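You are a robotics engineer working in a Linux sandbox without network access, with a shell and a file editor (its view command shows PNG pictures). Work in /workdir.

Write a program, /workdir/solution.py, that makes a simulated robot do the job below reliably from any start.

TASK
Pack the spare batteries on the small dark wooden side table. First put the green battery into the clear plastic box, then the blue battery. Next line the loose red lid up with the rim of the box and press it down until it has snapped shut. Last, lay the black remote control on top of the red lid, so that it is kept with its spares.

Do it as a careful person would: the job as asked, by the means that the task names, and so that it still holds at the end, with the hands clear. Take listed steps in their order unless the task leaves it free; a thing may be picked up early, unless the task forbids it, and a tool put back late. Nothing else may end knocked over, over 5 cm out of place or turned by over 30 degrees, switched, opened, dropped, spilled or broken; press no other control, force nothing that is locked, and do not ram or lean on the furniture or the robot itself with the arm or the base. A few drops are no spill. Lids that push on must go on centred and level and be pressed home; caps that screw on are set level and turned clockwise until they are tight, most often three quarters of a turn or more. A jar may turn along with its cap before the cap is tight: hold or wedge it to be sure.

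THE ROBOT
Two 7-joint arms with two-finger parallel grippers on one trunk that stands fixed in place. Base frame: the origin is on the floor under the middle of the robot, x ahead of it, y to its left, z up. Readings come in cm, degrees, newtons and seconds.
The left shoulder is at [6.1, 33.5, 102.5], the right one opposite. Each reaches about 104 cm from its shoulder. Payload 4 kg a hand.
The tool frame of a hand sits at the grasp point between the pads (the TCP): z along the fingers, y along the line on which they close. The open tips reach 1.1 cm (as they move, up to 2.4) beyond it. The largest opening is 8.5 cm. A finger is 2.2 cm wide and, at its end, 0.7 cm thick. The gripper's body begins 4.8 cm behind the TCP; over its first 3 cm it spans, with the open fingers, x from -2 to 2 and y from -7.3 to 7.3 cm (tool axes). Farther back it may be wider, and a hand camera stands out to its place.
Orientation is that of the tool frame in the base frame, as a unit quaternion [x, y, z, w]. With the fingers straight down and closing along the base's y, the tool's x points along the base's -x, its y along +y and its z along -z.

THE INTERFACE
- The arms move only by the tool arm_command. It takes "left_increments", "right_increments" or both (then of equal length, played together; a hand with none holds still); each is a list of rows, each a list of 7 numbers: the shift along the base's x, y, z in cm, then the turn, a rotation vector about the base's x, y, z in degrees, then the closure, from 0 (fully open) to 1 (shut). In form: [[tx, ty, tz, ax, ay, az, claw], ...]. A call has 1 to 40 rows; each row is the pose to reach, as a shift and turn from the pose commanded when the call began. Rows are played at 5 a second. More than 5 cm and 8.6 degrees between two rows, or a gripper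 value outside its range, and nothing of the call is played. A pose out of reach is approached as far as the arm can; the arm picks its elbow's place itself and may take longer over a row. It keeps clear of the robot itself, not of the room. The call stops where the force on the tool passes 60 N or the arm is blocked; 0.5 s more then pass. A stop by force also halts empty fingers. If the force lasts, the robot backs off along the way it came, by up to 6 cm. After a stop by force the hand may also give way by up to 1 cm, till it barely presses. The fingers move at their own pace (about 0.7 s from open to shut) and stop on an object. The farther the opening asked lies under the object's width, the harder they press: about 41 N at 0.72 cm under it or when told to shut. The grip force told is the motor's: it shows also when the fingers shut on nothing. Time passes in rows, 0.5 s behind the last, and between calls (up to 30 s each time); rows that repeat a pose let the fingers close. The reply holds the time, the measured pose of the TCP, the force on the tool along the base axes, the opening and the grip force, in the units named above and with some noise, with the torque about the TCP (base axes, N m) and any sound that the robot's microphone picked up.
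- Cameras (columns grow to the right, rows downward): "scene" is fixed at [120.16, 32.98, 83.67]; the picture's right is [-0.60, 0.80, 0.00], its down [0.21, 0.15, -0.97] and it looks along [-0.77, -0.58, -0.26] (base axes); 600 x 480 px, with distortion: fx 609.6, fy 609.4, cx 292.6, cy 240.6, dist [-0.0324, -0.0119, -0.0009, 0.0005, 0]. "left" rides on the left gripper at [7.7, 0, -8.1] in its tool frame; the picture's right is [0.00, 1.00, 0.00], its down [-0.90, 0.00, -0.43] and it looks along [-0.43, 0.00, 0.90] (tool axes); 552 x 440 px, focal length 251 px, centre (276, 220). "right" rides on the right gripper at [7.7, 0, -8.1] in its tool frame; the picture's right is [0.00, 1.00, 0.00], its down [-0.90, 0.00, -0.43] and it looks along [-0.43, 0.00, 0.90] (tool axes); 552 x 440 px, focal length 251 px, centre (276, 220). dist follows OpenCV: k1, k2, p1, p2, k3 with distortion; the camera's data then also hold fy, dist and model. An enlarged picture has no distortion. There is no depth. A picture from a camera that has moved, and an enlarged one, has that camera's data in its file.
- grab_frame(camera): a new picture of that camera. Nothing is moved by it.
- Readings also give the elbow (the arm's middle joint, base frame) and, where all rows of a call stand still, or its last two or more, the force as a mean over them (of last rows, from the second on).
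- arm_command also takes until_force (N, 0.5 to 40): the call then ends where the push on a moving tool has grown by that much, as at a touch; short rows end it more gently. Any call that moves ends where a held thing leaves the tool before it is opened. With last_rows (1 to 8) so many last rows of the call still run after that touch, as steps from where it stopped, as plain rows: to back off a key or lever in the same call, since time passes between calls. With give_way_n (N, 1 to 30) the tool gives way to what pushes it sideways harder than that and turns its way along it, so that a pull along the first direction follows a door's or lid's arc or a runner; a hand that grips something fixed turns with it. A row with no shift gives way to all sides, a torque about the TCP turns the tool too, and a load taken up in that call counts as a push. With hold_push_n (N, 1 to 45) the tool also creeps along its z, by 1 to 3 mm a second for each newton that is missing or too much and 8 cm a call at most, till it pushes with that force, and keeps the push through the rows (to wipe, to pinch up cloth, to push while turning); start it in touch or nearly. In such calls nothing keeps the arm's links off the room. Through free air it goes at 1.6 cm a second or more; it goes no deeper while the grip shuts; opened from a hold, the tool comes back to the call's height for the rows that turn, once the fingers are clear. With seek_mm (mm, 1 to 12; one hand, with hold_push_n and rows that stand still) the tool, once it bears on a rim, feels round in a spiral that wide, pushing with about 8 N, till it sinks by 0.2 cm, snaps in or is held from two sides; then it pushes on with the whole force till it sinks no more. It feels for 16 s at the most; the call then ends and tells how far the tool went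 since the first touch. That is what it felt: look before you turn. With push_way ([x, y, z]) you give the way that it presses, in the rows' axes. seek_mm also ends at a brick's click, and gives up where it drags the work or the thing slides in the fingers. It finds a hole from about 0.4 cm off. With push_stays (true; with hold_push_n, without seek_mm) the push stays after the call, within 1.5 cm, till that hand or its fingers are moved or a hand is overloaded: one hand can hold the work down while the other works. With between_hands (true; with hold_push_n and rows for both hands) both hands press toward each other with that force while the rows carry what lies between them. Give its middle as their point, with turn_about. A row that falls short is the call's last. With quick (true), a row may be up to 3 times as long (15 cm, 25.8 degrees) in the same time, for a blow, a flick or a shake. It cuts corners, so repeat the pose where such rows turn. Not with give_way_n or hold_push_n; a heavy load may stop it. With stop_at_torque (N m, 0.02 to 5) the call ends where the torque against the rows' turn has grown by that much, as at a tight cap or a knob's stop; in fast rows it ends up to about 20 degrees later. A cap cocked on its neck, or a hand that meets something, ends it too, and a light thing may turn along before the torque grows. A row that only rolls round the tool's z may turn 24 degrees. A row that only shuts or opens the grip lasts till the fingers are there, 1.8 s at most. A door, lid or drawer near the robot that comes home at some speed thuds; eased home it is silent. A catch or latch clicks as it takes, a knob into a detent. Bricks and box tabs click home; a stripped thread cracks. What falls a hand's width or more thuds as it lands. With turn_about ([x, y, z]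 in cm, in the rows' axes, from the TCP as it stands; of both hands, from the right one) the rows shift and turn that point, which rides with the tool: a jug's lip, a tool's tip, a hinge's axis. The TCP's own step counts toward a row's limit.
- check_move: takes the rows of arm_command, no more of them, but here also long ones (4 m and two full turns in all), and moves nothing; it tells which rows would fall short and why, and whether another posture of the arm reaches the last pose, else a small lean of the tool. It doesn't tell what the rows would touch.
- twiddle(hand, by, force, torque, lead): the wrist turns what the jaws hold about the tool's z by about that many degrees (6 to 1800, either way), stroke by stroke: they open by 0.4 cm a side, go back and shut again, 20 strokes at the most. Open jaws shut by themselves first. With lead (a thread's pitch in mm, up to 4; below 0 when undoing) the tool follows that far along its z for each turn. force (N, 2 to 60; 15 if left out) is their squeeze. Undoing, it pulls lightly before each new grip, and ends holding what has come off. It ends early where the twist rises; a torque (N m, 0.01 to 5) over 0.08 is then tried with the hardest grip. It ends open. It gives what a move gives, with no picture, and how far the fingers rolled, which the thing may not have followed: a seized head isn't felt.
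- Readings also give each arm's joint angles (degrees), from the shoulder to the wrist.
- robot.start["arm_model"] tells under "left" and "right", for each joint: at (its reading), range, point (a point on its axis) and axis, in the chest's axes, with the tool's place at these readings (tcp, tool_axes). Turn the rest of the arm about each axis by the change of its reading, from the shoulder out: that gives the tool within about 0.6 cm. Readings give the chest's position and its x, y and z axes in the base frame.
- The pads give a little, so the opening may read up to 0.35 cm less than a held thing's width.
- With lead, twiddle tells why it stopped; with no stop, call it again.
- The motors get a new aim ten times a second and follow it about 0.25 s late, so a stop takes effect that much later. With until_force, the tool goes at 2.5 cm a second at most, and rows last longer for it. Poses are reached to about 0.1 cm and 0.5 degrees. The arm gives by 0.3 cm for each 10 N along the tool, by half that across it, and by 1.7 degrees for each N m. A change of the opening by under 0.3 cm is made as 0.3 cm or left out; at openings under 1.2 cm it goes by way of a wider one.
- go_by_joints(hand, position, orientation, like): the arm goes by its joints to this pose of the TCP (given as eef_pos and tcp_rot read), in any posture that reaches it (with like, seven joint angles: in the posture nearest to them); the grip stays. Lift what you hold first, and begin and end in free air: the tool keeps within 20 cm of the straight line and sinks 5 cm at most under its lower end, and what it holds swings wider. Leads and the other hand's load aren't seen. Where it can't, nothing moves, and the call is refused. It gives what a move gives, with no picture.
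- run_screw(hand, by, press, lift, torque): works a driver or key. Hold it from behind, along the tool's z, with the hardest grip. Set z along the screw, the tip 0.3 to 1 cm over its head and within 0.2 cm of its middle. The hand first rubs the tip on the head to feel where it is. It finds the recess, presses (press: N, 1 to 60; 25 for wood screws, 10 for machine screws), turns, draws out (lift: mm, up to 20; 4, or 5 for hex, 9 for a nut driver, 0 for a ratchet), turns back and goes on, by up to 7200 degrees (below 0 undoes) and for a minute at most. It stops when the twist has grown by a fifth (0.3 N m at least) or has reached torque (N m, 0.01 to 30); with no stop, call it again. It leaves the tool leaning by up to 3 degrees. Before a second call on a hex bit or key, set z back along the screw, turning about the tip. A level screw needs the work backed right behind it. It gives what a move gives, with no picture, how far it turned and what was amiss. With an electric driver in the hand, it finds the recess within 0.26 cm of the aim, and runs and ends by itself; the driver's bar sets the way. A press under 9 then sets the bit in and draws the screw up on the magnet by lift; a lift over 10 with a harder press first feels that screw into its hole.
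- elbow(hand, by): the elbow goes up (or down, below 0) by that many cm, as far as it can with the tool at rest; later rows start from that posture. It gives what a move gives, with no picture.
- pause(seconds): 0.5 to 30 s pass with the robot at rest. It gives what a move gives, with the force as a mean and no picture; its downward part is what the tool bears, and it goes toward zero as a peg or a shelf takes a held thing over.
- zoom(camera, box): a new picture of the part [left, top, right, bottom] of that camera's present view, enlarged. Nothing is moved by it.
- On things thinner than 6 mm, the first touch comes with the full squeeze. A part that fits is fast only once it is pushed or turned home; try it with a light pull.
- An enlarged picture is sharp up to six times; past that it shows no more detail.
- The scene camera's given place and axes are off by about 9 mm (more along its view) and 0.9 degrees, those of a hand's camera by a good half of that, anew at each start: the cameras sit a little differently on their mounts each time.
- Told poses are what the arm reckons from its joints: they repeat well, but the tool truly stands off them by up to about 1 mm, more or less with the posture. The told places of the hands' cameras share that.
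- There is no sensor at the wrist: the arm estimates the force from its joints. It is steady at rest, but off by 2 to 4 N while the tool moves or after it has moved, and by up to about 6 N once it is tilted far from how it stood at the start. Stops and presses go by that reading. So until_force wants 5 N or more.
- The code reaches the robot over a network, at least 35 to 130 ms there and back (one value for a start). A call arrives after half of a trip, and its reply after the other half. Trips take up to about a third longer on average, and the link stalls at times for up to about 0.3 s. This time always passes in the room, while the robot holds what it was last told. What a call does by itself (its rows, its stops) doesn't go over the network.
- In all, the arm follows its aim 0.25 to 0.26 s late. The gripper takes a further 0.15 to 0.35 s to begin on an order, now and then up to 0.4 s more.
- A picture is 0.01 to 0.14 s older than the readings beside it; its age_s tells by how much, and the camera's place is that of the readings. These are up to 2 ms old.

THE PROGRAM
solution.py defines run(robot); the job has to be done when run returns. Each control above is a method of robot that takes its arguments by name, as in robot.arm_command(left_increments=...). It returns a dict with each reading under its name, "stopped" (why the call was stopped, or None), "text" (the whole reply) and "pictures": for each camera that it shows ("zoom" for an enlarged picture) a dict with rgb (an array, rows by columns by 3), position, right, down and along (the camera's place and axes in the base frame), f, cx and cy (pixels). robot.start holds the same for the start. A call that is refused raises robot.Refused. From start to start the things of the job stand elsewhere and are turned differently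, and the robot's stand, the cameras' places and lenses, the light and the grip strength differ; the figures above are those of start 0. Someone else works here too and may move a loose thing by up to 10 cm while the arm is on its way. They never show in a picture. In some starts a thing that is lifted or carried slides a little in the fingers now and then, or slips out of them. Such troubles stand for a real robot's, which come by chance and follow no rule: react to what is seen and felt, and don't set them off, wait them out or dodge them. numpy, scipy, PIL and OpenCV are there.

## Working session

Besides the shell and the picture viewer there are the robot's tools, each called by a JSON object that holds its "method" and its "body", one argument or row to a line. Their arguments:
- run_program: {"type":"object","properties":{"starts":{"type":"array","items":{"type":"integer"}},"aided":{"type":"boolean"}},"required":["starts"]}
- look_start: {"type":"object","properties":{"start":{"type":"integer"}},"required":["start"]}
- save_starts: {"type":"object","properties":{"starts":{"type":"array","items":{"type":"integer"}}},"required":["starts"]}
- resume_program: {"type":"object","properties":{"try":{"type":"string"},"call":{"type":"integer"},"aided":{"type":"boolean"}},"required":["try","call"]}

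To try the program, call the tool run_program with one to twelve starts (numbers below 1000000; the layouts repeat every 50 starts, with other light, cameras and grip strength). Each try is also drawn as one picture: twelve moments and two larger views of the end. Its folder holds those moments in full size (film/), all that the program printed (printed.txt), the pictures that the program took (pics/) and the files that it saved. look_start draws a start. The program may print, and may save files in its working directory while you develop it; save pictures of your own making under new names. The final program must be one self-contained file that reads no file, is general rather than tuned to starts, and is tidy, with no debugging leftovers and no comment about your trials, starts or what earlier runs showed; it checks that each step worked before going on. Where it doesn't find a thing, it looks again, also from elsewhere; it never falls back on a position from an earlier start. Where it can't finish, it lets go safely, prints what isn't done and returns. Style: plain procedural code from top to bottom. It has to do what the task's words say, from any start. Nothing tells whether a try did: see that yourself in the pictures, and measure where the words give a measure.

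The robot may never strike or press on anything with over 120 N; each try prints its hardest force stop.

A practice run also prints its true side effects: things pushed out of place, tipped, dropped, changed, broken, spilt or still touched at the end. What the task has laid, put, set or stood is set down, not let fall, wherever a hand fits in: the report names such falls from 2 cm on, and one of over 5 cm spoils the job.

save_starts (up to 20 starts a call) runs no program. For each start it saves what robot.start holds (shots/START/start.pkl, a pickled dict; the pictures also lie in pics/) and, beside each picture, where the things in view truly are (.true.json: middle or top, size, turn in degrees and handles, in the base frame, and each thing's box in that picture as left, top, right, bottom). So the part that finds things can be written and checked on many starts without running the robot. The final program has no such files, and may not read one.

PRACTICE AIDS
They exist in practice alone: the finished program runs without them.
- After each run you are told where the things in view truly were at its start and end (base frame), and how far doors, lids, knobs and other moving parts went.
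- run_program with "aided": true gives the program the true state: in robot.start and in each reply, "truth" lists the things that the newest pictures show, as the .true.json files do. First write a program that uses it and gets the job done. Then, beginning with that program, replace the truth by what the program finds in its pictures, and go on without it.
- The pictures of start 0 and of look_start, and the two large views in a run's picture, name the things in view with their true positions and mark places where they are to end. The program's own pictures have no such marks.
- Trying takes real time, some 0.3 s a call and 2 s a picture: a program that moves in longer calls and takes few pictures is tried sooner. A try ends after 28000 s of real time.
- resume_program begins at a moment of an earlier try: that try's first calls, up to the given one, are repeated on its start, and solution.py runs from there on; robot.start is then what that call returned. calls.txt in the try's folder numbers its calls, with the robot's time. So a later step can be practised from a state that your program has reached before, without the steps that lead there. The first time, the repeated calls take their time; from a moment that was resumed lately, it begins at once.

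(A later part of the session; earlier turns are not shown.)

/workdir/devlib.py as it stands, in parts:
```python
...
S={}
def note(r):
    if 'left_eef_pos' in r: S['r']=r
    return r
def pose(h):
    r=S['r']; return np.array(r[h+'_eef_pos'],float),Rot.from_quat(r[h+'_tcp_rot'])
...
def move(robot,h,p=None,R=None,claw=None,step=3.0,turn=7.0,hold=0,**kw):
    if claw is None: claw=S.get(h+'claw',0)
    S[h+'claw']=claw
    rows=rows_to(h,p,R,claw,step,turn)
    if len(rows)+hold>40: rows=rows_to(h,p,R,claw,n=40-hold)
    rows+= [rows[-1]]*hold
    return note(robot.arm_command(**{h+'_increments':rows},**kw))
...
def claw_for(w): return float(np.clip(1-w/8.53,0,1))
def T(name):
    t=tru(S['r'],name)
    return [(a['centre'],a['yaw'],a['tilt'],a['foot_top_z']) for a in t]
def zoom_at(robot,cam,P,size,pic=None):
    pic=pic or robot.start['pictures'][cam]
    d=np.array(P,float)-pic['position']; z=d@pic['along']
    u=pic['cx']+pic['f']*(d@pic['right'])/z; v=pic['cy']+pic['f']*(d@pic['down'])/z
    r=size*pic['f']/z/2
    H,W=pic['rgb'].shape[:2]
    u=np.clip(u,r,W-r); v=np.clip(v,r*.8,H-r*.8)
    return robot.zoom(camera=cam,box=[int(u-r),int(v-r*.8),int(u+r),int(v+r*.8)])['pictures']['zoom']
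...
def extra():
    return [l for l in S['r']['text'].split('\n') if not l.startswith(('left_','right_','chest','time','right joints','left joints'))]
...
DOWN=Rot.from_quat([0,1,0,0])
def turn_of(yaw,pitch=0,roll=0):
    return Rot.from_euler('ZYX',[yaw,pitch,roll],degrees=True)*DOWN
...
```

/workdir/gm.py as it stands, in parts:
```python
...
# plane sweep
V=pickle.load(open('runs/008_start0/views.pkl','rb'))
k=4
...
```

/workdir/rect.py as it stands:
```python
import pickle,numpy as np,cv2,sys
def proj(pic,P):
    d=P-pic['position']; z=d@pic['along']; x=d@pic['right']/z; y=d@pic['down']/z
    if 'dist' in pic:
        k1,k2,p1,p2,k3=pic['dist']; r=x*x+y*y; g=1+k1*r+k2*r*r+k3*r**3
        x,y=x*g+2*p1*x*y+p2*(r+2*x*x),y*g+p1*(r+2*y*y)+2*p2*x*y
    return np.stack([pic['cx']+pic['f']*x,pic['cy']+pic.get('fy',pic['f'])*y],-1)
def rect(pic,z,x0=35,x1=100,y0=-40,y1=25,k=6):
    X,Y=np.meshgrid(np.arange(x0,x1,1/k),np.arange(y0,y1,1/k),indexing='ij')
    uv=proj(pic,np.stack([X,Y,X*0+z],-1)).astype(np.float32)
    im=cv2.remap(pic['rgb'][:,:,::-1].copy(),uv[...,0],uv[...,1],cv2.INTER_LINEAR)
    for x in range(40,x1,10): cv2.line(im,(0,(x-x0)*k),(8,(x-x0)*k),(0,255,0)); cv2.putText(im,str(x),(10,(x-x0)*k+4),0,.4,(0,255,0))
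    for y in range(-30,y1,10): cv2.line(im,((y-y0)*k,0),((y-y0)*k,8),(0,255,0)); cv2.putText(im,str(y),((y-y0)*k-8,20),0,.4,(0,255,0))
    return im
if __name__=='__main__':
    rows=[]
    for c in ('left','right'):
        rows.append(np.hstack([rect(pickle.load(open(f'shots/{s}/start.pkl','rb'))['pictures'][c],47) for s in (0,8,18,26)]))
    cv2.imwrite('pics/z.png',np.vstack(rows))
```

View /workdir/pics/z.png

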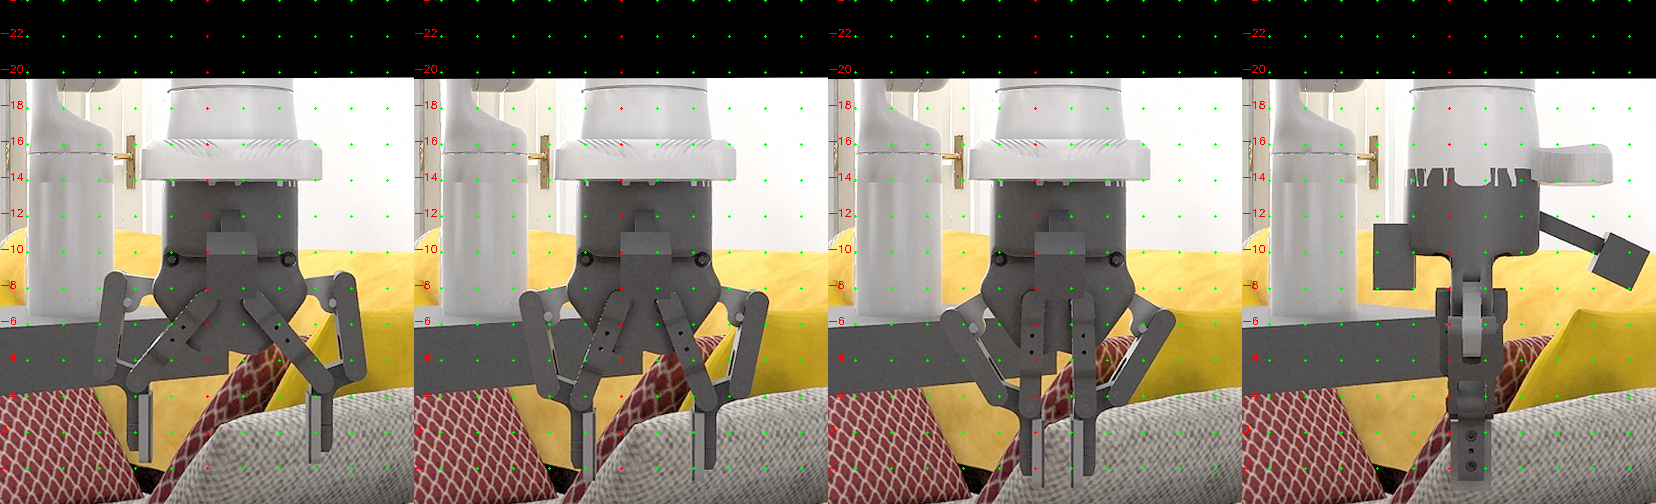

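View /workdir/pics/z2.png

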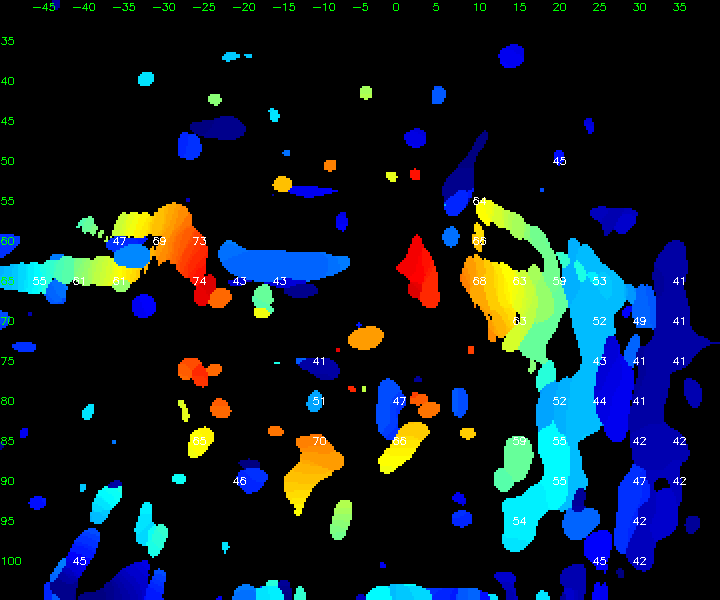

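```bash
cd /workdir; cat > ba.py <<'E'
import pickle,numpy as np,cv2,time,sys
from scipy.spatial.transform import Rotation as Rot
from scipy.optimize import least_squares
np.set_printoptions(suppress=True,precision=3)
def axes(pic):
    return Rot.from_matrix(np.array([pic['right'],pic['down'],pic['along']]).T).as_matrix()
def rays(pic,uv):
    return np.c_[(uv[:,0]-pic['cx'])/pic['f'],(uv[:,1]-pic['cy'])/pic['f'],np.ones(len(uv))]
def feats(pic):
    g=cv2.cvtColor(pic['rgb'],cv2.COLOR_RGB2GRAY)
    g=cv2.createCLAHE(2.0,(6,6)).apply(g)
    m=np.full(g.shape,255,np.uint8); m[255:,:200]=0; m[255:,352:]=0; m[400:]=0
    kp,de=cv2.SIFT_create(4000,contrastThreshold=0.02,enable_precise_upscale=True).detectAndCompute(g,m)
    return np.array([k.pt for k in kp]),np.sqrt(de/de.sum(1,keepdims=True))
def calib(pics,half=0.0,freef=False):
    F=[feats(p) for p in pics]; A=[axes(p) for p in pics]; C=[p['position'] for p in pics]
    I,J,a,b=[],[],[],[]
    for i in range(len(pics)):
        for j in range(i):
            ri,rj=rays(pics[i],F[i][0]+half),rays(pics[j],F[j][0]+half)
            sim=F[i][1]@F[j][1].T
            k=sim.argmax(1); top=np.partition(sim,-2,axis=1)[:,-2:]
            ok=(sim.argmax(0)[k]==np.arange(len(k)))&((1-top[:,1])<0.64*(1-top[:,0]))
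            I+=[i]*ok.sum(); J+=[j]*ok.sum(); a.append(ri[ok]); b.append(rj[k[ok]])
    I,J,a,b=np.array(I),np.array(J),np.vstack(a),np.vstack(b); A=np.array(A); C=np.array(C)
    def meet(x):
        D=A@Rot.from_rotvec(x[3:6],degrees=True).as_matrix(); O=C+A@x[:3]
        s=np.array([1,1,1+(x[6] if freef else 0)])
        u=np.einsum('nij,nj->ni',D[I],a*s); v=np.einsum('nij,nj->ni',D[J],b*s)
        n=np.cross(u,v); nn=np.linalg.norm(n,axis=1); base=O[J]-O[I]
        s=(np.cross(base,v)*n).sum(1)/nn**2; t=(np.cross(base,u)*n).sum(1)/nn**2
        return (base*n).sum(1)/nn/np.hypot(s,t)*251,O[I]+s[:,None]*u,s,t
    x=np.zeros(7)
    for gate,sc in ((12,3),(4,1),(1.5,.4)):
        e,P,s,t=meet(x); ok=(abs(e)<gate)&(s>15)&(t>15)&(s<200)
        r=least_squares(lambda x:np.r_[meet(x)[0][ok],x[:3]/.5*.3,x[3:6]/.5*.3,x[6]*30],x,loss='soft_l1',f_scale=sc); x=r.x
    e,P,s,t=meet(x)
    print(len(I),ok.sum(),x,'res',np.median(abs(e[ok])).round(2),'sd',np.sqrt(np.diag(np.linalg.inv(r.jac.T@r.jac)))*.3)
    return x,P[ok]
def fix(pic,x):
    A=axes(pic); D=A@Rot.from_rotvec(x[3:6],degrees=True).as_matrix()
    return dict(pic,position=pic['position']+A@x[:3],right=D[:,0],down=D[:,1],along=D[:,2])
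if __name__=='__main__':
    V=pickle.load(open('runs/008_start0/views.pkl','rb')); pics=[v[0] for v in V]
    t=time.time()
    for sub in ([0,1,2],[0,3,4],[0,1,2,3,4],[3,4,5,6]): calib([pics[i] for i in sub])
    calib(pics,0.5); calib(pics,0.5,True)
    x,P=calib(pics); print(time.time()-t)
    on=(P[:,0]>50)&(P[:,0]<84)&(abs(P[:,1]+9)<17)&(P[:,2]>40); print(np.sort(P[on,2]).round(1)[::5]); print(np.percentile(P[P[:,2]<8,2],[10,50,90]))
    pickle.dump([(fix(v[0],x),v[1],v[2]) for v in V],open('views_fixed.pkl','wb'))
E
python3 ba.py; sed -i 's#runs/008_start0/views.pkl#views_fixed.pkl#' gm.py; python3 gm.py
```

```text
625 564 [ 0.495 -0.405  0.076 -0.46   0.507 -0.458  0.   ] res 0.08 sd [0.017 0.03  0.503 0.021 0.023 0.095 0.01 ]
538 475 [ 0.603 -0.472  0.039 -0.504  0.437 -0.299  0.   ] res 0.07 sd [0.018 0.028 0.501 0.023 0.022 0.051 0.01 ]
1584 1385 [ 0.511 -0.405  2.622 -0.476  0.452 -0.266  0.   ] res 0.08 sd [0.016 0.014 1.078 0.011 0.01  0.029 0.01 ]
1159 1016 [ 0.508 -0.436  0.417 -0.514  0.476 -0.413  0.   ] res 0.07 sd [0.011 0.011 0.614 0.01  0.009 0.02  0.01 ]
4536 4077 [ 0.464 -0.446  1.21  -0.44   0.432 -0.388  0.   ] res 0.09 sd [0.008 0.009 0.592 0.005 0.005 0.012 0.01 ]
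4536 4077 [ 0.453 -0.428  1.353 -0.42   0.445 -0.397 -0.003] res 0.08 sd [0.008 0.009 0.6   0.006 0.005 0.012 0.   ]
4536 4077 [ 0.482 -0.405  2.148 -0.498  0.484 -0.399  0.   ] res 0.1 sd [0.008 0.008 0.607 0.005 0.005 0.012 0.01 ]
6.524573087692261
[44.4 46.1 46.4 46.6 46.7 46.7 46.8 46.8 46.9 46.9 46.9 46.9 47.  47.
 47.  47.  47.  47.  47.  47.  47.  47.  47.1 47.1 47.1 47.2 47.2 47.3
 47.3 47.3 47.4 47.4 47.5 47.6 47.6 47.7 47.8 47.9 48.  48.  48.  48.1
 48.1 48.1 48.1 48.2 48.3 48.3 48.4 48.5 48.7 48.8 48.8 49.  49.1 49.1
 49.2 49.2 49.2 49.3 49.5 50.6 58.9]
[1.195 2.663 4.279]
```

View /workdir/pics/z2.png

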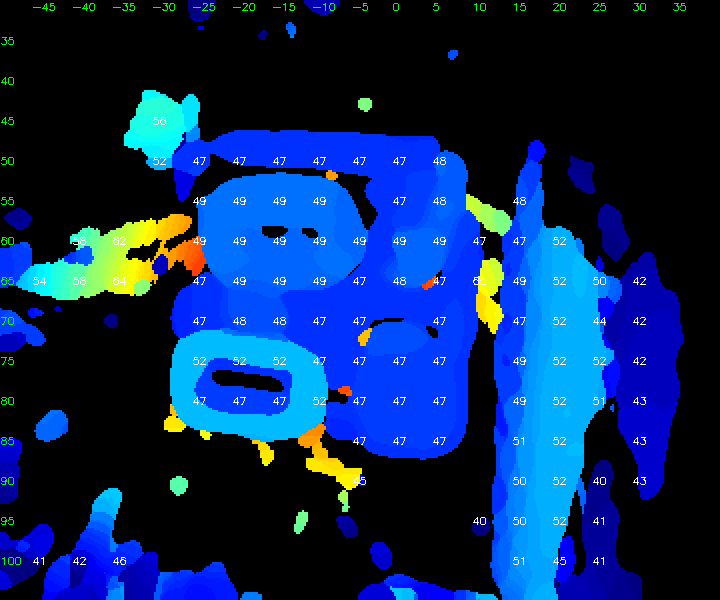

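```bash
cd /workdir; cat >> devlib.py <<'E'
def angles(h='right'):
    p,R=pose(h); a=(R*DOWN.inv()).as_euler('ZYX',degrees=True)
    mid=180+np.degrees(np.arctan2(p[1]+33,p[0]-6))+S['r'][h+'_joint angles'][6]
    a[0]+=360*np.round((mid-a[0])/360); return a
def go(robot,p,a=None,claw=None,step=4.0,turn=8.0,hold=0,**kw):
    h='right'; p0,R0=pose(h); a0=angles(); a=a0 if a is None else np.array(a,float); p=np.array(p,float)
    if claw is None: claw=S.get(h+'claw',0)
    S[h+'claw']=claw
    if abs(a-a0).max()>150:
        go(robot,(p+p0)/2,(a+a0)/2,claw,step,turn); return go(robot,p,a,claw,step,turn,hold,**kw)
    n=int(min(40-hold,max(1,np.ceil(max(np.linalg.norm(p-p0)/step,np.linalg.norm(a-a0)/turn)))))
    rows=[[*map(float,(p-p0)*i/n),*map(float,(turn_of(*(a0+(a-a0)*i/n))*R0.inv()).as_rotvec(degrees=True)),float(claw)] for i in range(1,n+1)]
    return note(robot.arm_command(right_increments=rows+[rows[-1]]*hold,**kw))
def TT(tag=''):
    l=T('lid');b=T('food box');r=S['r'];p=pose('right')[0]
    print(tag,'t',r['time'],p,'F',r['right_contact_force'],'w',r['right_width'],'| lid',*l[0],'| box',*b[0][:3],[e[:90] for e in extra()])
E
cat > exp.py <<'E'
def run(robot):
    note(robot.start); h='right'
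    L=np.array(T('lid')[0][0])*[1,1,0]; c=np.array(T('food box')[0][0])*[1,1,0]; by=T('food box')[0][1]
    var={85:'side',104:'end',82:'roll'}[int(by)]
    move(robot,'left',[38,30,93],step=5)
    d=(by%180)-90
    if var=='side': off=np.array([-4.28,0,2.7]); a=[270,0,0]
    if var=='roll': off=np.array([-4.28,0,2.7]); a=[270,0,8]
    if var=='end': off=np.array([0,-7.88,2.7]); a=[180,10,0]
    R=turn_of(*a); tip=R.apply([0,0,2.4])
    low={'side':0,'roll':-0.6*np.sin(np.radians(8)),'end':1.1*np.sin(np.radians(10))}[var]
    g=L+off*[1,1,0]+[0,0,49.32+low]-tip
    go(robot,g+[0,0,20],a,claw_for(2.6))
    go(robot,g+[0,0,2],a)
    go(robot,g,a,step=0.7); TT(var)
    go(robot,g,a,claw=1,hold=1); TT('shut')
    go(robot,g+[0,0,8],a,step=2); TT('lift')
    Rz=Rot.from_euler('z',d,degrees=True); a2=[a[0]+d,a[1],a[2]]
    p=c+Rz.apply(g-L)
    go(robot,p+[0,0,7.5],a2); TT('over')
    robot.grab_frame(camera=h)
    go(robot,p+[0,0,5.4],a2,step=1); TT('down')
    go(robot,p+[0,0,3.5],a2,step=0.15,until_force=5); TT('down')
    zoom_at(robot,'scene',c+[0,0,53],24)
    move(robot,h,claw=claw_for(2.5)); TT('open')
    go(robot,p+[0,0,7]);  TT()
    a3=[a2[0],a2[1]*1.3,a2[2]*1.6]; c=c-turn_of(*a3).apply([0,0,2.4])*[1,1,0]
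    go(robot,c+[0,0,57.5],a3,claw=1)
    go(robot,c+[0,0,55],step=0.15,until_force=6); TT('touch')
    for i in range(7):
        go(robot,pose(h)[0]+[0,0,-0.3],step=0.15,hold=1); TT('press')
        if S['r'][h+'_contact_force'][2]>40 or S['r']['stopped']: break
    go(robot,c+[0,0,60]); TT()
    zoom_at(robot,'scene',c+[0,0,53],24)
E
cat devlib.py exp.py > solution.py
```

```text
(no output)
```

{"method": "run_program", "body": {
  "starts": [15,2,0],
  "aided": true
}}

```text
start 15: the program ran to its end; ended at 37 s after 25 calls; force stops 0; side effects: none; picture: runs/009_start15/film.png
truly, at the start (base frame, cm): rechargeable battery middle [73.1, 4.0, 47.7], turned 0.0 degrees; food box middle [72.0, -17.5, 50.0], turned 85.0 degrees; rechargeable battery middle [69.6, -3.0, 47.7], turned -90.0 degrees; disc player remote middle [61.6, 3.0, 47.9], turned -90.0 degrees; lid middle [58.1, -15.0, 48.8], turned -90.0 degrees; disc player remote play button middle [65.8, 4.1, 49.0], slid to -0.0 (shut 0.0, open 0.2); disc player remote eject button middle [68.2, 4.1, 49.0], slid to -0.0 (shut 0.0, open 0.2); disc player remote stop button middle [65.8, 1.9, 49.0], slid to -0.0 (shut 0.0, open 0.2); coaster middle [80.6, 2.0, 47.2], turned -90.0 degrees
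truly, at the end (base frame, cm): rechargeable battery middle [73.1, 4.0, 47.7], turned 0.0 degrees; food box middle [72.0, -17.5, 50.0], turned 85.0 degrees; rechargeable battery middle [69.6, -3.0, 47.7], turned -90.0 degrees; disc player remote middle [61.6, 3.0, 47.9], turned -90.0 degrees; lid middle [72.0, -17.5, 53.1], turned -94.0 degrees; disc player remote stop button middle [65.8, 1.9, 49.0], slid to -0.0 (shut 0.0, open 0.2); disc player remote eject button middle [68.2, 4.1, 49.0], slid to -0.0 (shut 0.0, open 0.2); disc player remote play button middle [65.8, 4.1, 49.0], slid to -0.0 (shut 0.0, open 0.2); coaster middle [80.6, 2.0, 47.2], turned -90.0 degrees
truly, parts that move: disc player remote play button slides from 0 (shut) to 2 (open) mm: -0 at the start, -0 to -0 on the way, -0 at the end; disc player remote eject button slides from 0 (shut) to 2 (open) mm: -0 at the start, -0 to -0 on the way, -0 at the end; disc player remote stop button slides from 0 (shut) to 2 (open) mm: -0 at the start, -0 to -0 on the way, -0 at the end
85.0 0 []
shut t 14.2 [ 53.83 -14.96  51.74] F [-0.8, 1.2, -0.2] w 1.19 | lid [58.1, -15.0, 48.8] -90.0 0 [48.0, 49.7] | box [72.0, -17.5, 50.0] 85.0 0 []
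lift t 15.5 [ 53.79 -14.99  59.75] F [-0.5, 0.6, -0.1] w 1.19 | lid [58.1, -15.0, 56.9] -90.0 1 [56.0, 57.8] | box [72.0, -17.5, 50.0] 85.0 0 []
over t 17.6 [ 67.68 -17.12  59.23] F [-0.4, 0.3, 0.8] w 1.19 | lid [72.0, -17.6, 56.3] -95.0 0 [55.5, 57.2] | box [72.0, -17.5, 50.0] 85.0 0 []
down t 19.6 [ 67.84 -17.15  57.07] F [0.3, 1.0, -0.2] w 1.19 | lid [72.1, -17.6, 54.2] -95.0 0 [53.3, 55.0] | box [72.0, -17.5, 50.0] 85.0 0 []
down t 21.5 [ 67.86 -17.15  56.79] F [0.4, 1.1, 0.9] w 1.19 | lid [72.1, -17.6, 53.9] -95.0 0 [53.1, 54.7] | box [72.0, -17.5, 50.0] 85.0 0 ['stopped in row 6 (right hand): the force on the tool changed by as much as was asked; the ']
open t 22.8 [ 67.85 -17.14  56.81] F [0.4, 1.1, 1.0] w 2.48 | lid [72.7, -17.6, 53.8] -95.0 3 [52.7, 54.9] | box [72.0, -17.5, 50.0] 85.0 0 []
 t 23.7 [ 67.66 -17.11  58.7 ] F [0.0, 1.1, 1.1] w 2.48 | lid [72.4, -17.6, 53.6] -95.0 9 [51.9, 55.2] | box [72.0, -17.5, 50.0] 85.0 0 []
touch t 27.4 [ 72.1  -17.48  56.5 ] F [1.2, 0.9, 1.2] w 0.0 | lid [72.5, -17.6, 53.6] -95.0 9 [51.9, 55.2] | box [72.0, -17.5, 50.0] 85.0 0 ['stopped in row 11 (right hand): the force on the tool changed by as much as was asked; the']
press t 28.6 [ 72.11 -17.48  56.48] F [0.1, 1.4, 4.2] w 0.0 | lid [72.5, -17.6, 53.6] -95.0 10 [51.9, 55.2] | box [72.0, -17.5, 50.0] 85.0 0 []
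press t 29.8 [ 72.14 -17.48  56.45] F [-1.1, 0.7, 8.6] w 0.0 | lid [72.5, -17.6, 53.6] -95.0 10 [51.9, 55.2] | box [72.0, -17.5, 50.0] 85.0 0 []
press t 31.0 [ 72.28 -17.46  56.43] F [-1.8, 0.5, 12.2] w 0.0 | lid [72.7, -17.6, 53.5] -95.0 10 [51.9, 55.2] | box [72.0, -17.5, 50.0] 85.0 0 []
press t 32.1 [ 72.38 -17.44  56.4 ] F [-2.6, 0.6, 15.1] w 0.0 | lid [72.7, -17.6, 53.5] -95.0 10 [51.9, 55.2] | box [72.0, -17.5, 50.0] 85.0 0 []
press t 33.3 [ 72.49 -17.43  56.41] F [-3.8, -0.2, 19.3] w 0.0 | lid [72.9, -17.5, 53.5] -95.0 10 [51.8, 55.2] | box [72.0, -17.5, 50.0] 85.0 0 []
press t 34.5 [ 72.58 -17.41  56.36] F [-4.3, -0.1, 22.9] w 0.0 | lid [73.0, -17.5, 53.5] -95.0 10 [51.8, 55.2] | box [72.0, -17.5, 50.0] 85.0 0 []
press t 35.7 [ 72.67 -17.41  56.39] F [-5.1, -0.2, 26.8] w 0.0 | lid [73.1, -17.5, 53.5] -95.0 10 [51.8, 55.2] | box [72.0, -17.5, 50.0] 85.0 0 []
 t 36.4 [ 71.36 -17.68  58.04] F [1.3, 0.5, 0.1] w 0.0 | lid [72.0, -17.5, 53.1] -94.0 0 [52.2, 53.9] | box [72.0, -17.5, 50.0] 85.0 0 []

start 2: the program ran to its end; ended at 39 s after 25 calls; force stops 0; side effects: none; picture: runs/009_start2/film.png
truly, at the start (base frame, cm): rechargeable battery middle [64.5, 1.4, 47.7], turned 0.0 degrees; food box middle [66.7, -20.0, 50.0], turned 104.0 degrees; rechargeable battery middle [61.0, -5.6, 47.7], turned -90.0 degrees; disc player remote middle [53.0, 0.4, 47.9], turned -90.0 degrees; lid middle [49.5, -17.6, 48.8], turned -90.0 degrees; disc player remote eject button middle [59.6, 1.5, 49.0], slid to -0.0 (shut 0.0, open 0.2); disc player remote play button middle [57.2, 1.5, 49.0], slid to -0.0 (shut 0.0, open 0.2); disc player remote stop button middle [57.2, -0.7, 49.0], slid to -0.0 (shut 0.0, open 0.2); coaster middle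 [72.0, -0.6, 47.2], turned -90.0 degrees; grey cushion middle [17.1, -53.0, 52.3]
truly, at the end (base frame, cm): rechargeable battery middle [64.5, 1.4, 47.7], turned 0.0 degrees; food box middle [66.5, -18.9, 50.0], turned 104.0 degrees; rechargeable battery middle [61.0, -5.6, 47.7], turned -90.0 degrees; disc player remote middle [53.0, 0.4, 47.9], turned -90.0 degrees; lid middle [58.8, -20.0, 50.9], turned -80.0 degrees; coaster middle [72.0, -0.6, 47.2], turned -90.0 degrees; disc player remote stop button middle [57.2, -0.7, 49.0], slid to -0.0 (shut 0.0, open 0.2); disc player remote eject button middle [59.6, 1.5, 49.0], slid to -0.0 (shut 0.0, open 0.2); disc player remote play button middle [57.2, 1.5, 49.0], slid to -0.0 (shut 0.0, open 0.2)
truly, parts that move: disc player remote eject button slides from 0 (shut) to 2 (open) mm: -0 at the start, -0 to -0 on the way, -0 at the end; disc player remote play button slides from 0 (shut) to 2 (open) mm: -0 at the start, -0 to -0 on the way, -0 at the end; disc player remote stop button slides from 0 (shut) to 2 (open) mm: -0 at the start, -0 to -0 on the way, -0 at the end
7.6, 48.8] -90.0 0 [48.0, 49.7] | box [66.7, -20.0, 50.0] 104.0 0 []
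shut t 12.2 [ 49.13 -25.47  51.9 ] F [-1.5, -1.6, -1.0] w 1.2 | lid [49.5, -17.6, 48.8] -90.0 0 [48.0, 49.7] | box [66.7, -20.0, 50.0] 104.0 0 []
lift t 13.7 [ 49.01 -25.47  59.85] F [-0.5, -1.6, 0.0] w 1.2 | lid [49.3, -17.6, 56.7] -90.0 0 [55.9, 57.6] | box [66.7, -20.0, 50.0] 104.0 0 []
over t 15.4 [ 68.25 -27.9   59.3 ] F [-0.8, -0.8, -2.0] w 0.0 | lid [64.1, -20.0, 54.0] -79.0 16 [51.0, 56.9] | box [66.7, -20.0, 50.0] 104.0 0 ['stopped in row 5 (right hand): the held thing left the tool; the commanded pose is now the']
down t 16.8 [ 68.19 -27.69  57.24] F [-0.9, -0.6, -1.2] w 0.0 | lid [59.3, -20.5, 51.0] -82.0 43 [47.0, 55.0] | box [66.7, -20.1, 50.0] 104.0 0 []
down t 20.1 [ 68.27 -27.79  55.6 ] F [0.2, -0.9, 1.8] w 0.0 | lid [59.1, -20.4, 50.9] -82.0 42 [47.0, 54.8] | box [66.7, -20.1, 50.1] 105.0 0 []
open t 21.7 [ 68.32 -27.84  55.61] F [0.8, -1.8, 1.7] w 2.49 | lid [58.8, -20.0, 50.9] -80.0 42 [47.0, 54.8] | box [66.5, -18.9, 50.0] 105.0 0 []
 t 22.7 [ 68.07 -27.71  58.65] F [0.2, -1.3, -0.8] w 2.49 | lid [58.8, -20.0, 50.9] -80.0 42 [47.0, 54.8] | box [66.5, -18.9, 50.0] 104.0 0 []
touch t 28.5 [ 66.14 -20.14  54.97] F [-1.2, -1.3, 1.2] w 0.0 | lid [58.8, -20.0, 50.9] -80.0 42 [47.0, 54.8] | box [66.5, -18.9, 50.0] 104.0 0 []
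press t 29.7 [ 66.15 -20.12  54.7 ] F [-0.3, -2.5, 0.6] w 0.0 | lid [58.8, -20.0, 50.9] -80.0 42 [47.0, 54.8] | box [66.5, -18.9, 50.0] 104.0 0 []
press t 31.0 [ 66.13 -20.21  54.36] F [-1.1, -2.5, -0.1] w 0.0 | lid [58.8, -20.0, 50.9] -80.0 42 [47.0, 54.8] | box [66.5, -18.9, 50.0] 104.0 0 []
press t 32.2 [ 66.17 -20.21  54.03] F [-0.4, -2.2, -0.6] w 0.0 | lid [58.8, -20.0, 50.9] -80.0 42 [47.0, 54.8] | box [66.5, -18.9, 50.0] 104.0 0 []
press t 33.5 [ 66.09 -20.17  53.72] F [0.1, -1.2, -0.4] w 0.0 | lid [58.8, -20.0, 50.9] -80.0 42 [47.0, 54.8] | box [66.5, -18.9, 50.0] 104.0 0 []
press t 34.7 [ 66.14 -20.16  53.48] F [0.1, -1.1, 0.3] w 0.0 | lid [58.8, -20.0, 50.9] -80.0 42 [47.0, 54.8] | box [66.5, -18.9, 50.0] 104.0 0 []
press t 36.0 [ 66.11 -20.16  53.16] F [-1.3, -1.9, 0.8] w 0.0 | lid [58.8, -20.0, 50.9] -80.0 42 [47.0, 54.8] | box [66.5, -18.9, 50.0] 104.0 0 []
press t 37.2 [ 66.12 -20.16  52.87] F [-0.8, -1.5, 0.6] w 0.0 | lid [58.8, -20.0, 50.9] -80.0 42 [47.0, 54.8] | box [66.5, -18.9, 50.0] 104.0 0 []
 t 38.4 [ 66.28 -20.1   60.04] F [-1.8, -1.8, -1.2] w 0.0 | lid [58.8, -20.0, 50.9] -80.0 42 [47.0, 54.8] | box [66.5, -18.9, 50.0] 104.0 0 []

start 0: the program ran to its end; ended at 35 s after 24 calls; force stops 0; side effects: none; picture: runs/009_start0/film.png
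truly, at the start (base frame, cm): rechargeable battery middle [73.6, 0.4, 47.7], turned 5.0 degrees; food box middle [78.6, -19.6, 50.0], turned 82.0 degrees; rechargeable battery middle [69.2, -18.4, 47.7], turned -13.0 degrees; disc player remote middle [56.5, 4.0, 47.9], turned -111.0 degrees; lid middle [58.4, -15.0, 48.8], turned -90.0 degrees; disc player remote play button middle [60.8, 3.5, 49.0], slid to -0.0 (shut 0.0, open 0.2); disc player remote stop button middle [60.0, 1.4, 49.0], slid to -0.0 (shut 0.0, open 0.2); disc player remote eject button middle [63.1, 2.6, 49.0], slid to -0.0 (shut 0.0, open 0.2); coaster middle [80.9, 2.0, 47.2], turned -90.0 degrees; grey cushion middle [22.1, -48.0, 52.3]
truly, at the end (base frame, cm): rechargeable battery middle [73.6, 0.4, 47.7], turned 5.0 degrees; food box middle [78.3, -19.6, 50.0], turned 82.0 degrees; rechargeable battery middle [69.2, -18.4, 47.7], turned -13.0 degrees; disc player remote middle [56.5, 4.0, 47.9], turned -111.0 degrees; lid middle [57.9, -15.4, 48.8], turned -92.0 degrees; coaster middle [80.9, 2.0, 47.2], turned -90.0 degrees; disc player remote eject button middle [63.1, 2.6, 49.0], slid to -0.0 (shut 0.0, open 0.2); disc player remote stop button middle [60.0, 1.4, 49.0], slid to -0.0 (shut 0.0, open 0.2); disc player remote play button middle [60.8, 3.5, 49.0], slid to -0.0 (shut 0.0, open 0.2)
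truly, parts that move: disc player remote play button slides from 0 (shut) to 2 (open) mm: -0 at the start, -0 to -0 on the way, -0 at the end; disc player remote stop button slides from 0 (shut) to 2 (open) mm: -0 at the start, -0 to -0 on the way, -0 at the end; disc player remote eject button slides from 0 (shut) to 2 (open) mm: -0 at the start, -0 to -0 on the way, -0 at the end
.0] 82.0 0 []
shut t 9.4 [ 53.77 -15.04  51.7 ] F [0.3, 1.6, -0.4] w 1.21 | lid [58.3, -15.0, 48.9] -90.0 1 [48.0, 49.8] | box [78.6, -19.6, 50.0] 82.0 0 []
lift t 10.7 [ 53.77 -15.01  58.19] F [-0.7, 0.2, -0.1] w 0.0 | lid [57.9, -15.4, 48.8] -92.0 0 [48.0, 49.7] | box [78.6, -19.6, 50.0] 82.0 0 ['stopped in row 4 (right hand): the held thing left the tool; the commanded pose is now the']
over t 12.6 [ 74.05 -19.    59.15] F [0.3, 0.5, 0.0] w 0.0 | lid [57.9, -15.4, 48.8] -92.0 0 [48.0, 49.7] | box [78.6, -19.6, 50.0] 82.0 0 []
down t 14.0 [ 73.99 -18.95  57.  ] F [-0.9, 0.6, -0.7] w 0.0 | lid [57.9, -15.4, 48.8] -92.0 0 [48.0, 49.7] | box [78.6, -19.6, 50.0] 82.0 0 []
down t 17.4 [ 74.11 -18.91  55.44] F [-0.9, 1.1, 0.3] w 0.0 | lid [57.9, -15.4, 48.8] -92.0 0 [48.0, 49.7] | box [78.6, -19.6, 50.0] 82.0 0 ['stopped in row 13 (right hand): the force on the tool changed by as much as was asked; the']
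open t 18.9 [ 74.09 -18.93  55.43] F [-0.7, 0.5, -0.7] w 2.48 | lid [57.9, -15.4, 48.8] -92.0 0 [48.0, 49.7] | box [78.3, -19.6, 50.0] 82.0 0 []
 t 19.7 [ 73.81 -19.04  58.41] F [-1.3, -0.7, -2.9] w 2.48 | lid [57.9, -15.4, 48.8] -92.0 0 [48.0, 49.7] | box [78.3, -19.6, 50.0] 82.0 0 []
touch t 25.2 [ 78.07 -19.49  54.97] F [-0.5, 0.1, -0.6] w 0.0 | lid [57.9, -15.4, 48.8] -92.0 0 [48.0, 49.7] | box [78.3, -19.6, 50.0] 82.0 0 []
press t 26.4 [ 78.09 -19.5   54.67] F [-0.4, -0.2, -0.5] w 0.0 | lid [57.9, -15.4, 48.8] -92.0 0 [48.0, 49.7] | box [78.3, -19.6, 50.0] 82.0 0 []
press t 27.5 [ 78.07 -19.51  54.36] F [-0.5, 1.3, -0.7] w 0.0 | lid [57.9, -15.4, 48.8] -92.0 0 [48.0, 49.7] | box [78.3, -19.6, 50.0] 82.0 0 []
press t 28.7 [ 78.07 -19.52  54.01] F [-0.8, 0.8, 0.3] w 0.0 | lid [57.9, -15.4, 48.8] -92.0 0 [48.0, 49.7] | box [78.3, -19.6, 50.0] 82.0 0 []
press t 29.9 [ 78.05 -19.48  53.77] F [-0.3, 0.1, 0.3] w 0.0 | lid [57.9, -15.4, 48.8] -92.0 0 [48.0, 49.7] | box [78.3, -19.6, 50.0] 82.0 0 []
press t 31.1 [ 78.08 -19.48  53.49] F [-0.6, 0.8, -0.9] w 0.0 | lid [57.9, -15.4, 48.8] -92.0 0 [48.0, 49.7] | box [78.3, -19.6, 50.0] 82.0 0 []
press t 32.3 [ 78.07 -19.52  53.18] F [-0.2, 0.7, -0.9] w 0.0 | lid [57.9, -15.4, 48.8] -92.0 0 [48.0, 49.7] | box [78.3, -19.6, 50.0] 82.0 0 []
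press t 33.5 [ 78.07 -19.5   52.88] F [0.4, 1.3, -0.1] w 0.0 | lid [57.9, -15.4, 48.8] -92.0 0 [48.0, 49.7] | box [78.3, -19.6, 50.0] 82.0 0 []
 t 34.4 [ 78.06 -19.58  59.96] F [-0.8, -0.5, -1.5] w 0.0 | lid [57.9, -15.4, 48.8] -92.0 0 [48.0, 49.7] | box [78.3, -19.6, 50.0] 82.0 0 []
```

```bash
cd /workdir; for r in 009 010 011; do cut -c1-260 runs/${r}_*/printed.txt; done
```

```text
roll t 7.9 [ 53.73 -14.99  51.57] F [0.0, 1.1, -0.7] w 2.64 | lid [58.4, -15.0, 48.8] -90.0 0 [48.0, 49.7] | box [78.6, -19.6, 50.0] 82.0 0 []
shut t 9.4 [ 53.77 -15.04  51.7 ] F [0.3, 1.6, -0.4] w 1.21 | lid [58.3, -15.0, 48.9] -90.0 1 [48.0, 49.8] | box [78.6, -19.6, 50.0] 82.0 0 []
lift t 10.7 [ 53.77 -15.01  58.19] F [-0.7, 0.2, -0.1] w 0.0 | lid [57.9, -15.4, 48.8] -92.0 0 [48.0, 49.7] | box [78.6, -19.6, 50.0] 82.0 0 ['stopped in row 4 (right hand): the held thing left the tool; the commanded pose is now the']
over t 12.6 [ 74.05 -19.    59.15] F [0.3, 0.5, 0.0] w 0.0 | lid [57.9, -15.4, 48.8] -92.0 0 [48.0, 49.7] | box [78.6, -19.6, 50.0] 82.0 0 []
down t 14.0 [ 73.99 -18.95  57.  ] F [-0.9, 0.6, -0.7] w 0.0 | lid [57.9, -15.4, 48.8] -92.0 0 [48.0, 49.7] | box [78.6, -19.6, 50.0] 82.0 0 []
down t 17.4 [ 74.11 -18.91  55.44] F [-0.9, 1.1, 0.3] w 0.0 | lid [57.9, -15.4, 48.8] -92.0 0 [48.0, 49.7] | box [78.6, -19.6, 50.0] 82.0 0 ['stopped in row 13 (right hand): the force on the tool changed by as much as was asked; the']
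open t 18.9 [ 74.09 -18.93  55.43] F [-0.7, 0.5, -0.7] w 2.48 | lid [57.9, -15.4, 48.8] -92.0 0 [48.0, 49.7] | box [78.3, -19.6, 50.0] 82.0 0 []
 t 19.7 [ 73.81 -19.04  58.41] F [-1.3, -0.7, -2.9] w 2.48 | lid [57.9, -15.4, 48.8] -92.0 0 [48.0, 49.7] | box [78.3, -19.6, 50.0] 82.0 0 []
touch t 25.2 [ 78.07 -19.49  54.97] F [-0.5, 0.1, -0.6] w 0.0 | lid [57.9, -15.4, 48.8] -92.0 0 [48.0, 49.7] | box [78.3, -19.6, 50.0] 82.0 0 []
press t 26.4 [ 78.09 -19.5   54.67] F [-0.4, -0.2, -0.5] w 0.0 | lid [57.9, -15.4, 48.8] -92.0 0 [48.0, 49.7] | box [78.3, -19.6, 50.0] 82.0 0 []
press t 27.5 [ 78.07 -19.51  54.36] F [-0.5, 1.3, -0.7] w 0.0 | lid [57.9, -15.4, 48.8] -92.0 0 [48.0, 49.7] | box [78.3, -19.6, 50.0] 82.0 0 []
press t 28.7 [ 78.07 -19.52  54.01] F [-0.8, 0.8, 0.3] w 0.0 | lid [57.9, -15.4, 48.8] -92.0 0 [48.0, 49.7] | box [78.3, -19.6, 50.0] 82.0 0 []
press t 29.9 [ 78.05 -19.48  53.77] F [-0.3, 0.1, 0.3] w 0.0 | lid [57.9, -15.4, 48.8] -92.0 0 [48.0, 49.7] | box [78.3, -19.6, 50.0] 82.0 0 []
press t 31.1 [ 78.08 -19.48  53.49] F [-0.6, 0.8, -0.9] w 0.0 | lid [57.9, -15.4, 48.8] -92.0 0 [48.0, 49.7] | box [78.3, -19.6, 50.0] 82.0 0 []
press t 32.3 [ 78.07 -19.52  53.18] F [-0.2, 0.7, -0.9] w 0.0 | lid [57.9, -15.4, 48.8] -92.0 0 [48.0, 49.7] | box [78.3, -19.6, 50.0] 82.0 0 []
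press t 33.5 [ 78.07 -19.5   52.88] F [0.4, 1.3, -0.1] w 0.0 | lid [57.9, -15.4, 48.8] -92.0 0 [48.0, 49.7] | box [78.3, -19.6, 50.0] 82.0 0 []
 t 34.4 [ 78.06 -19.58  59.96] F [-0.8, -0.5, -1.5] w 0.0 | lid [57.9, -15.4, 48.8] -92.0 0 [48.0, 49.7] | box [78.3, -19.6, 50.0] 82.0 0 []
side t 12.7 [ 53.79 -15.1   51.68] F [-0.6, 1.3, 0.5] w 2.61 | lid [58.1, -15.0, 48.8] -90.0 0 [48.0, 49.7] | box [72.0, -17.5, 50.0] 85.0 0 []
shut t 14.2 [ 53.83 -14.96  51.74] F [-0.8, 1.2, -0.2] w 1.19 | lid [58.1, -15.0, 48.8] -90.0 0 [48.0, 49.7] | box [72.0, -17.5, 50.0] 85.0 0 []
lift t 15.5 [ 53.79 -14.99  59.75] F [-0.5, 0.6, -0.1] w 1.19 | lid [58.1, -15.0, 56.9] -90.0 1 [56.0, 57.8] | box [72.0, -17.5, 50.0] 85.0 0 []
over t 17.6 [ 67.68 -17.12  59.23] F [-0.4, 0.3, 0.8] w 1.19 | lid [72.0, -17.6, 56.3] -95.0 0 [55.5, 57.2] | box [72.0, -17.5, 50.0] 85.0 0 []
down t 19.6 [ 67.84 -17.15  57.07] F [0.3, 1.0, -0.2] w 1.19 | lid [72.1, -17.6, 54.2] -95.0 0 [53.3, 55.0] | box [72.0, -17.5, 50.0] 85.0 0 []
down t 21.5 [ 67.86 -17.15  56.79] F [0.4, 1.1, 0.9] w 1.19 | lid [72.1, -17.6, 53.9] -95.0 0 [53.1, 54.7] | box [72.0, -17.5, 50.0] 85.0 0 ['stopped in row 6 (right hand): the force on the tool changed by as much as was asked; the ']
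open t 22.8 [ 67.85 -17.14  56.81] F [0.4, 1.1, 1.0] w 2.48 | lid [72.7, -17.6, 53.8] -95.0 3 [52.7, 54.9] | box [72.0, -17.5, 50.0] 85.0 0 []
 t 23.7 [ 67.66 -17.11  58.7 ] F [0.0, 1.1, 1.1] w 2.48 | lid [72.4, -17.6, 53.6] -95.0 9 [51.9, 55.2] | box [72.0, -17.5, 50.0] 85.0 0 []
touch t 27.4 [ 72.1  -17.48  56.5 ] F [1.2, 0.9, 1.2] w 0.0 | lid [72.5, -17.6, 53.6] -95.0 9 [51.9, 55.2] | box [72.0, -17.5, 50.0] 85.0 0 ['stopped in row 11 (right hand): the force on the tool changed by as much as was asked; the']
press t 28.6 [ 72.11 -17.48  56.48] F [0.1, 1.4, 4.2] w 0.0 | lid [72.5, -17.6, 53.6] -95.0 10 [51.9, 55.2] | box [72.0, -17.5, 50.0] 85.0 0 []
press t 29.8 [ 72.14 -17.48  56.45] F [-1.1, 0.7, 8.6] w 0.0 | lid [72.5, -17.6, 53.6] -95.0 10 [51.9, 55.2] | box [72.0, -17.5, 50.0] 85.0 0 []
press t 31.0 [ 72.28 -17.46  56.43] F [-1.8, 0.5, 12.2] w 0.0 | lid [72.7, -17.6, 53.5] -95.0 10 [51.9, 55.2] | box [72.0, -17.5, 50.0] 85.0 0 []
press t 32.1 [ 72.38 -17.44  56.4 ] F [-2.6, 0.6, 15.1] w 0.0 | lid [72.7, -17.6, 53.5] -95.0 10 [51.9, 55.2] | box [72.0, -17.5, 50.0] 85.0 0 []
press t 33.3 [ 72.49 -17.43  56.41] F [-3.8, -0.2, 19.3] w 0.0 | lid [72.9, -17.5, 53.5] -95.0 10 [51.8, 55.2] | box [72.0, -17.5, 50.0] 85.0 0 []
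press t 34.5 [ 72.58 -17.41  56.36] F [-4.3, -0.1, 22.9] w 0.0 | lid [73.0, -17.5, 53.5] -95.0 10 [51.8, 55.2] | box [72.0, -17.5, 50.0] 85.0 0 []
press t 35.7 [ 72.67 -17.41  56.39] F [-5.1, -0.2, 26.8] w 0.0 | lid [73.1, -17.5, 53.5] -95.0 10 [51.8, 55.2] | box [72.0, -17.5, 50.0] 85.0 0 []
 t 36.4 [ 71.36 -17.68  58.04] F [1.3, 0.5, 0.1] w 0.0 | lid [72.0, -17.5, 53.1] -94.0 0 [52.2, 53.9] | box [72.0, -17.5, 50.0] 85.0 0 []
end t 11.2 [ 49.14 -25.48  51.91] F [-1.4, -1.8, -1.1] w 2.56 | lid [49.5, -17.6, 48.8] -90.0 0 [48.0, 49.7] | box [66.7, -20.0, 50.0] 104.0 0 []
shut t 12.2 [ 49.13 -25.47  51.9 ] F [-1.5, -1.6, -1.0] w 1.2 | lid [49.5, -17.6, 48.8] -90.0 0 [48.0, 49.7] | box [66.7, -20.0, 50.0] 104.0 0 []
lift t 13.7 [ 49.01 -25.47  59.85] F [-0.5, -1.6, 0.0] w 1.2 | lid [49.3, -17.6, 56.7] -90.0 0 [55.9, 57.6] | box [66.7, -20.0, 50.0] 104.0 0 []
over t 15.4 [ 68.25 -27.9   59.3 ] F [-0.8, -0.8, -2.0] w 0.0 | lid [64.1, -20.0, 54.0] -79.0 16 [51.0, 56.9] | box [66.7, -20.0, 50.0] 104.0 0 ['stopped in row 5 (right hand): the held thing left the tool; the commanded pose is now the']
down t 16.8 [ 68.19 -27.69  57.24] F [-0.9, -0.6, -1.2] w 0.0 | lid [59.3, -20.5, 51.0] -82.0 43 [47.0, 55.0] | box [66.7, -20.1, 50.0] 104.0 0 []
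down t 20.1 [ 68.27 -27.79  55.6 ] F [0.2, -0.9, 1.8] w 0.0 | lid [59.1, -20.4, 50.9] -82.0 42 [47.0, 54.8] | box [66.7, -20.1, 50.1] 105.0 0 []
open t 21.7 [ 68.32 -27.84  55.61] F [0.8, -1.8, 1.7] w 2.49 | lid [58.8, -20.0, 50.9] -80.0 42 [47.0, 54.8] | box [66.5, -18.9, 50.0] 105.0 0 []
 t 22.7 [ 68.07 -27.71  58.65] F [0.2, -1.3, -0.8] w 2.49 | lid [58.8, -20.0, 50.9] -80.0 42 [47.0, 54.8] | box [66.5, -18.9, 50.0] 104.0 0 []
touch t 28.5 [ 66.14 -20.14  54.97] F [-1.2, -1.3, 1.2] w 0.0 | lid [58.8, -20.0, 50.9] -80.0 42 [47.0, 54.8] | box [66.5, -18.9, 50.0] 104.0 0 []
press t 29.7 [ 66.15 -20.12  54.7 ] F [-0.3, -2.5, 0.6] w 0.0 | lid [58.8, -20.0, 50.9] -80.0 42 [47.0, 54.8] | box [66.5, -18.9, 50.0] 104.0 0 []
press t 31.0 [ 66.13 -20.21  54.36] F [-1.1, -2.5, -0.1] w 0.0 | lid [58.8, -20.0, 50.9] -80.0 42 [47.0, 54.8] | box [66.5, -18.9, 50.0] 104.0 0 []
press t 32.2 [ 66.17 -20.21  54.03] F [-0.4, -2.2, -0.6] w 0.0 | lid [58.8, -20.0, 50.9] -80.0 42 [47.0, 54.8] | box [66.5, -18.9, 50.0] 104.0 0 []
press t 33.5 [ 66.09 -20.17  53.72] F [0.1, -1.2, -0.4] w 0.0 | lid [58.8, -20.0, 50.9] -80.0 42 [47.0, 54.8] | box [66.5, -18.9, 50.0] 104.0 0 []
press t 34.7 [ 66.14 -20.16  53.48] F [0.1, -1.1, 0.3] w 0.0 | lid [58.8, -20.0, 50.9] -80.0 42 [47.0, 54.8] | box [66.5, -18.9, 50.0] 104.0 0 []
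press t 36.0 [ 66.11 -20.16  53.16] F [-1.3, -1.9, 0.8] w 0.0 | lid [58.8, -20.0, 50.9] -80.0 42 [47.0, 54.8] | box [66.5, -18.9, 50.0] 104.0 0 []
press t 37.2 [ 66.12 -20.16  52.87] F [-0.8, -1.5, 0.6] w 0.0 | lid [58.8, -20.0, 50.9] -80.0 42 [47.0, 54.8] | box [66.5, -18.9, 50.0] 104.0 0 []
 t 38.4 [ 66.28 -20.1   60.04] F [-1.8, -1.8, -1.2] w 0.0 | lid [58.8, -20.0, 50.9] -80.0 42 [47.0, 54.8] | box [66.5, -18.9, 50.0] 104.0 0 []cut: 'runs/010_*/printed.txt': No such file or directory
cut: 'runs/011_*/printed.txt': No such file or directory
```

```bash
cd /workdir; cat > exp.py <<'E'
def run(robot):
    note(robot.start); h='right'; out=[]
    move(robot,'left',[38,30,93],step=5)
    V=[('side',0,0,0.02,1,0),('side',0,0,0.15,1,0),('side',0,0,0.02,claw_for(0.9),0),('end',0,0,0.0,1,0),('side',0,0,0.02,1,4),('side',6,0,0.0,1,0),('side',0,4,0.0,1,0),('side',0,-4,0.0,1,0),('end',6,0,0,1,0),('side',0,0,-0.1,1,0)]
    first=True
    for var,pi,ro,dz,cl,al in V:
        c,ly=T('lid')[0][:2]; L=np.array(c)*[1,1,0]; d=(ly%180)-90
        off=np.array([-4.28,al,0]) if var=='side' else np.array([0,7.88,0])
        a=[(270 if var=='side' else 180)+d,pi,ro]
        R=turn_of(*a); tip=R.apply([0,0,2.4])
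        low=1.1*np.sin(np.radians(pi))-0.6*np.sin(np.radians(ro))
        g=L+Rot.from_euler('z',d,degrees=True).apply(off)+[0,0,49.30+dz+low]-tip
        if first: go(robot,g+[0,0,15],a,claw_for(2.6)); first=False
        go(robot,g+[0,0,1.2],a,claw_for(2.6))
        go(robot,g,a,step=0.6)
        go(robot,g,a,claw=cl); z0=pose(h)[0][2]-g[2]; w0=S['r']['right_width']; gf=S['r']['right_finger_force']
        go(robot,g+[0,0,1.5],a,step=0.5); l1=T('lid')[0]; w1=S['r']['right_width']
        rows=[[x,y,0,0,0,0,cl] for x,y in [(1,1),(-1,-1),(1,-1),(-1,1),(0,0)]]+[[0,0,0,0,0,0,cl]]*15
        note(robot.arm_command(right_increments=rows)); l2=T('lid')[0]; w2=S['r']['right_width']
        out.append(f'{var} p{pi} r{ro} dz{dz} cl{cl:.2f} al{al}: z{z0:.2f} gf{gf} w {w0} {w1} {w2} z {l1[0][2]} {l2[0][2]} tilt {l1[2]} {l2[2]} {l2[3]}')
        go(robot,g+[0,0,0.1],a,step=0.7); go(robot,g+[0,0,0.1],a,claw=claw_for(2.6)); go(robot,g+[0,0,1.5],a)
    open('res.txt','w').write('\n'.join(out)+'\n')
E
cat devlib.py exp.py > solution.py
```

```text
(no output)
```

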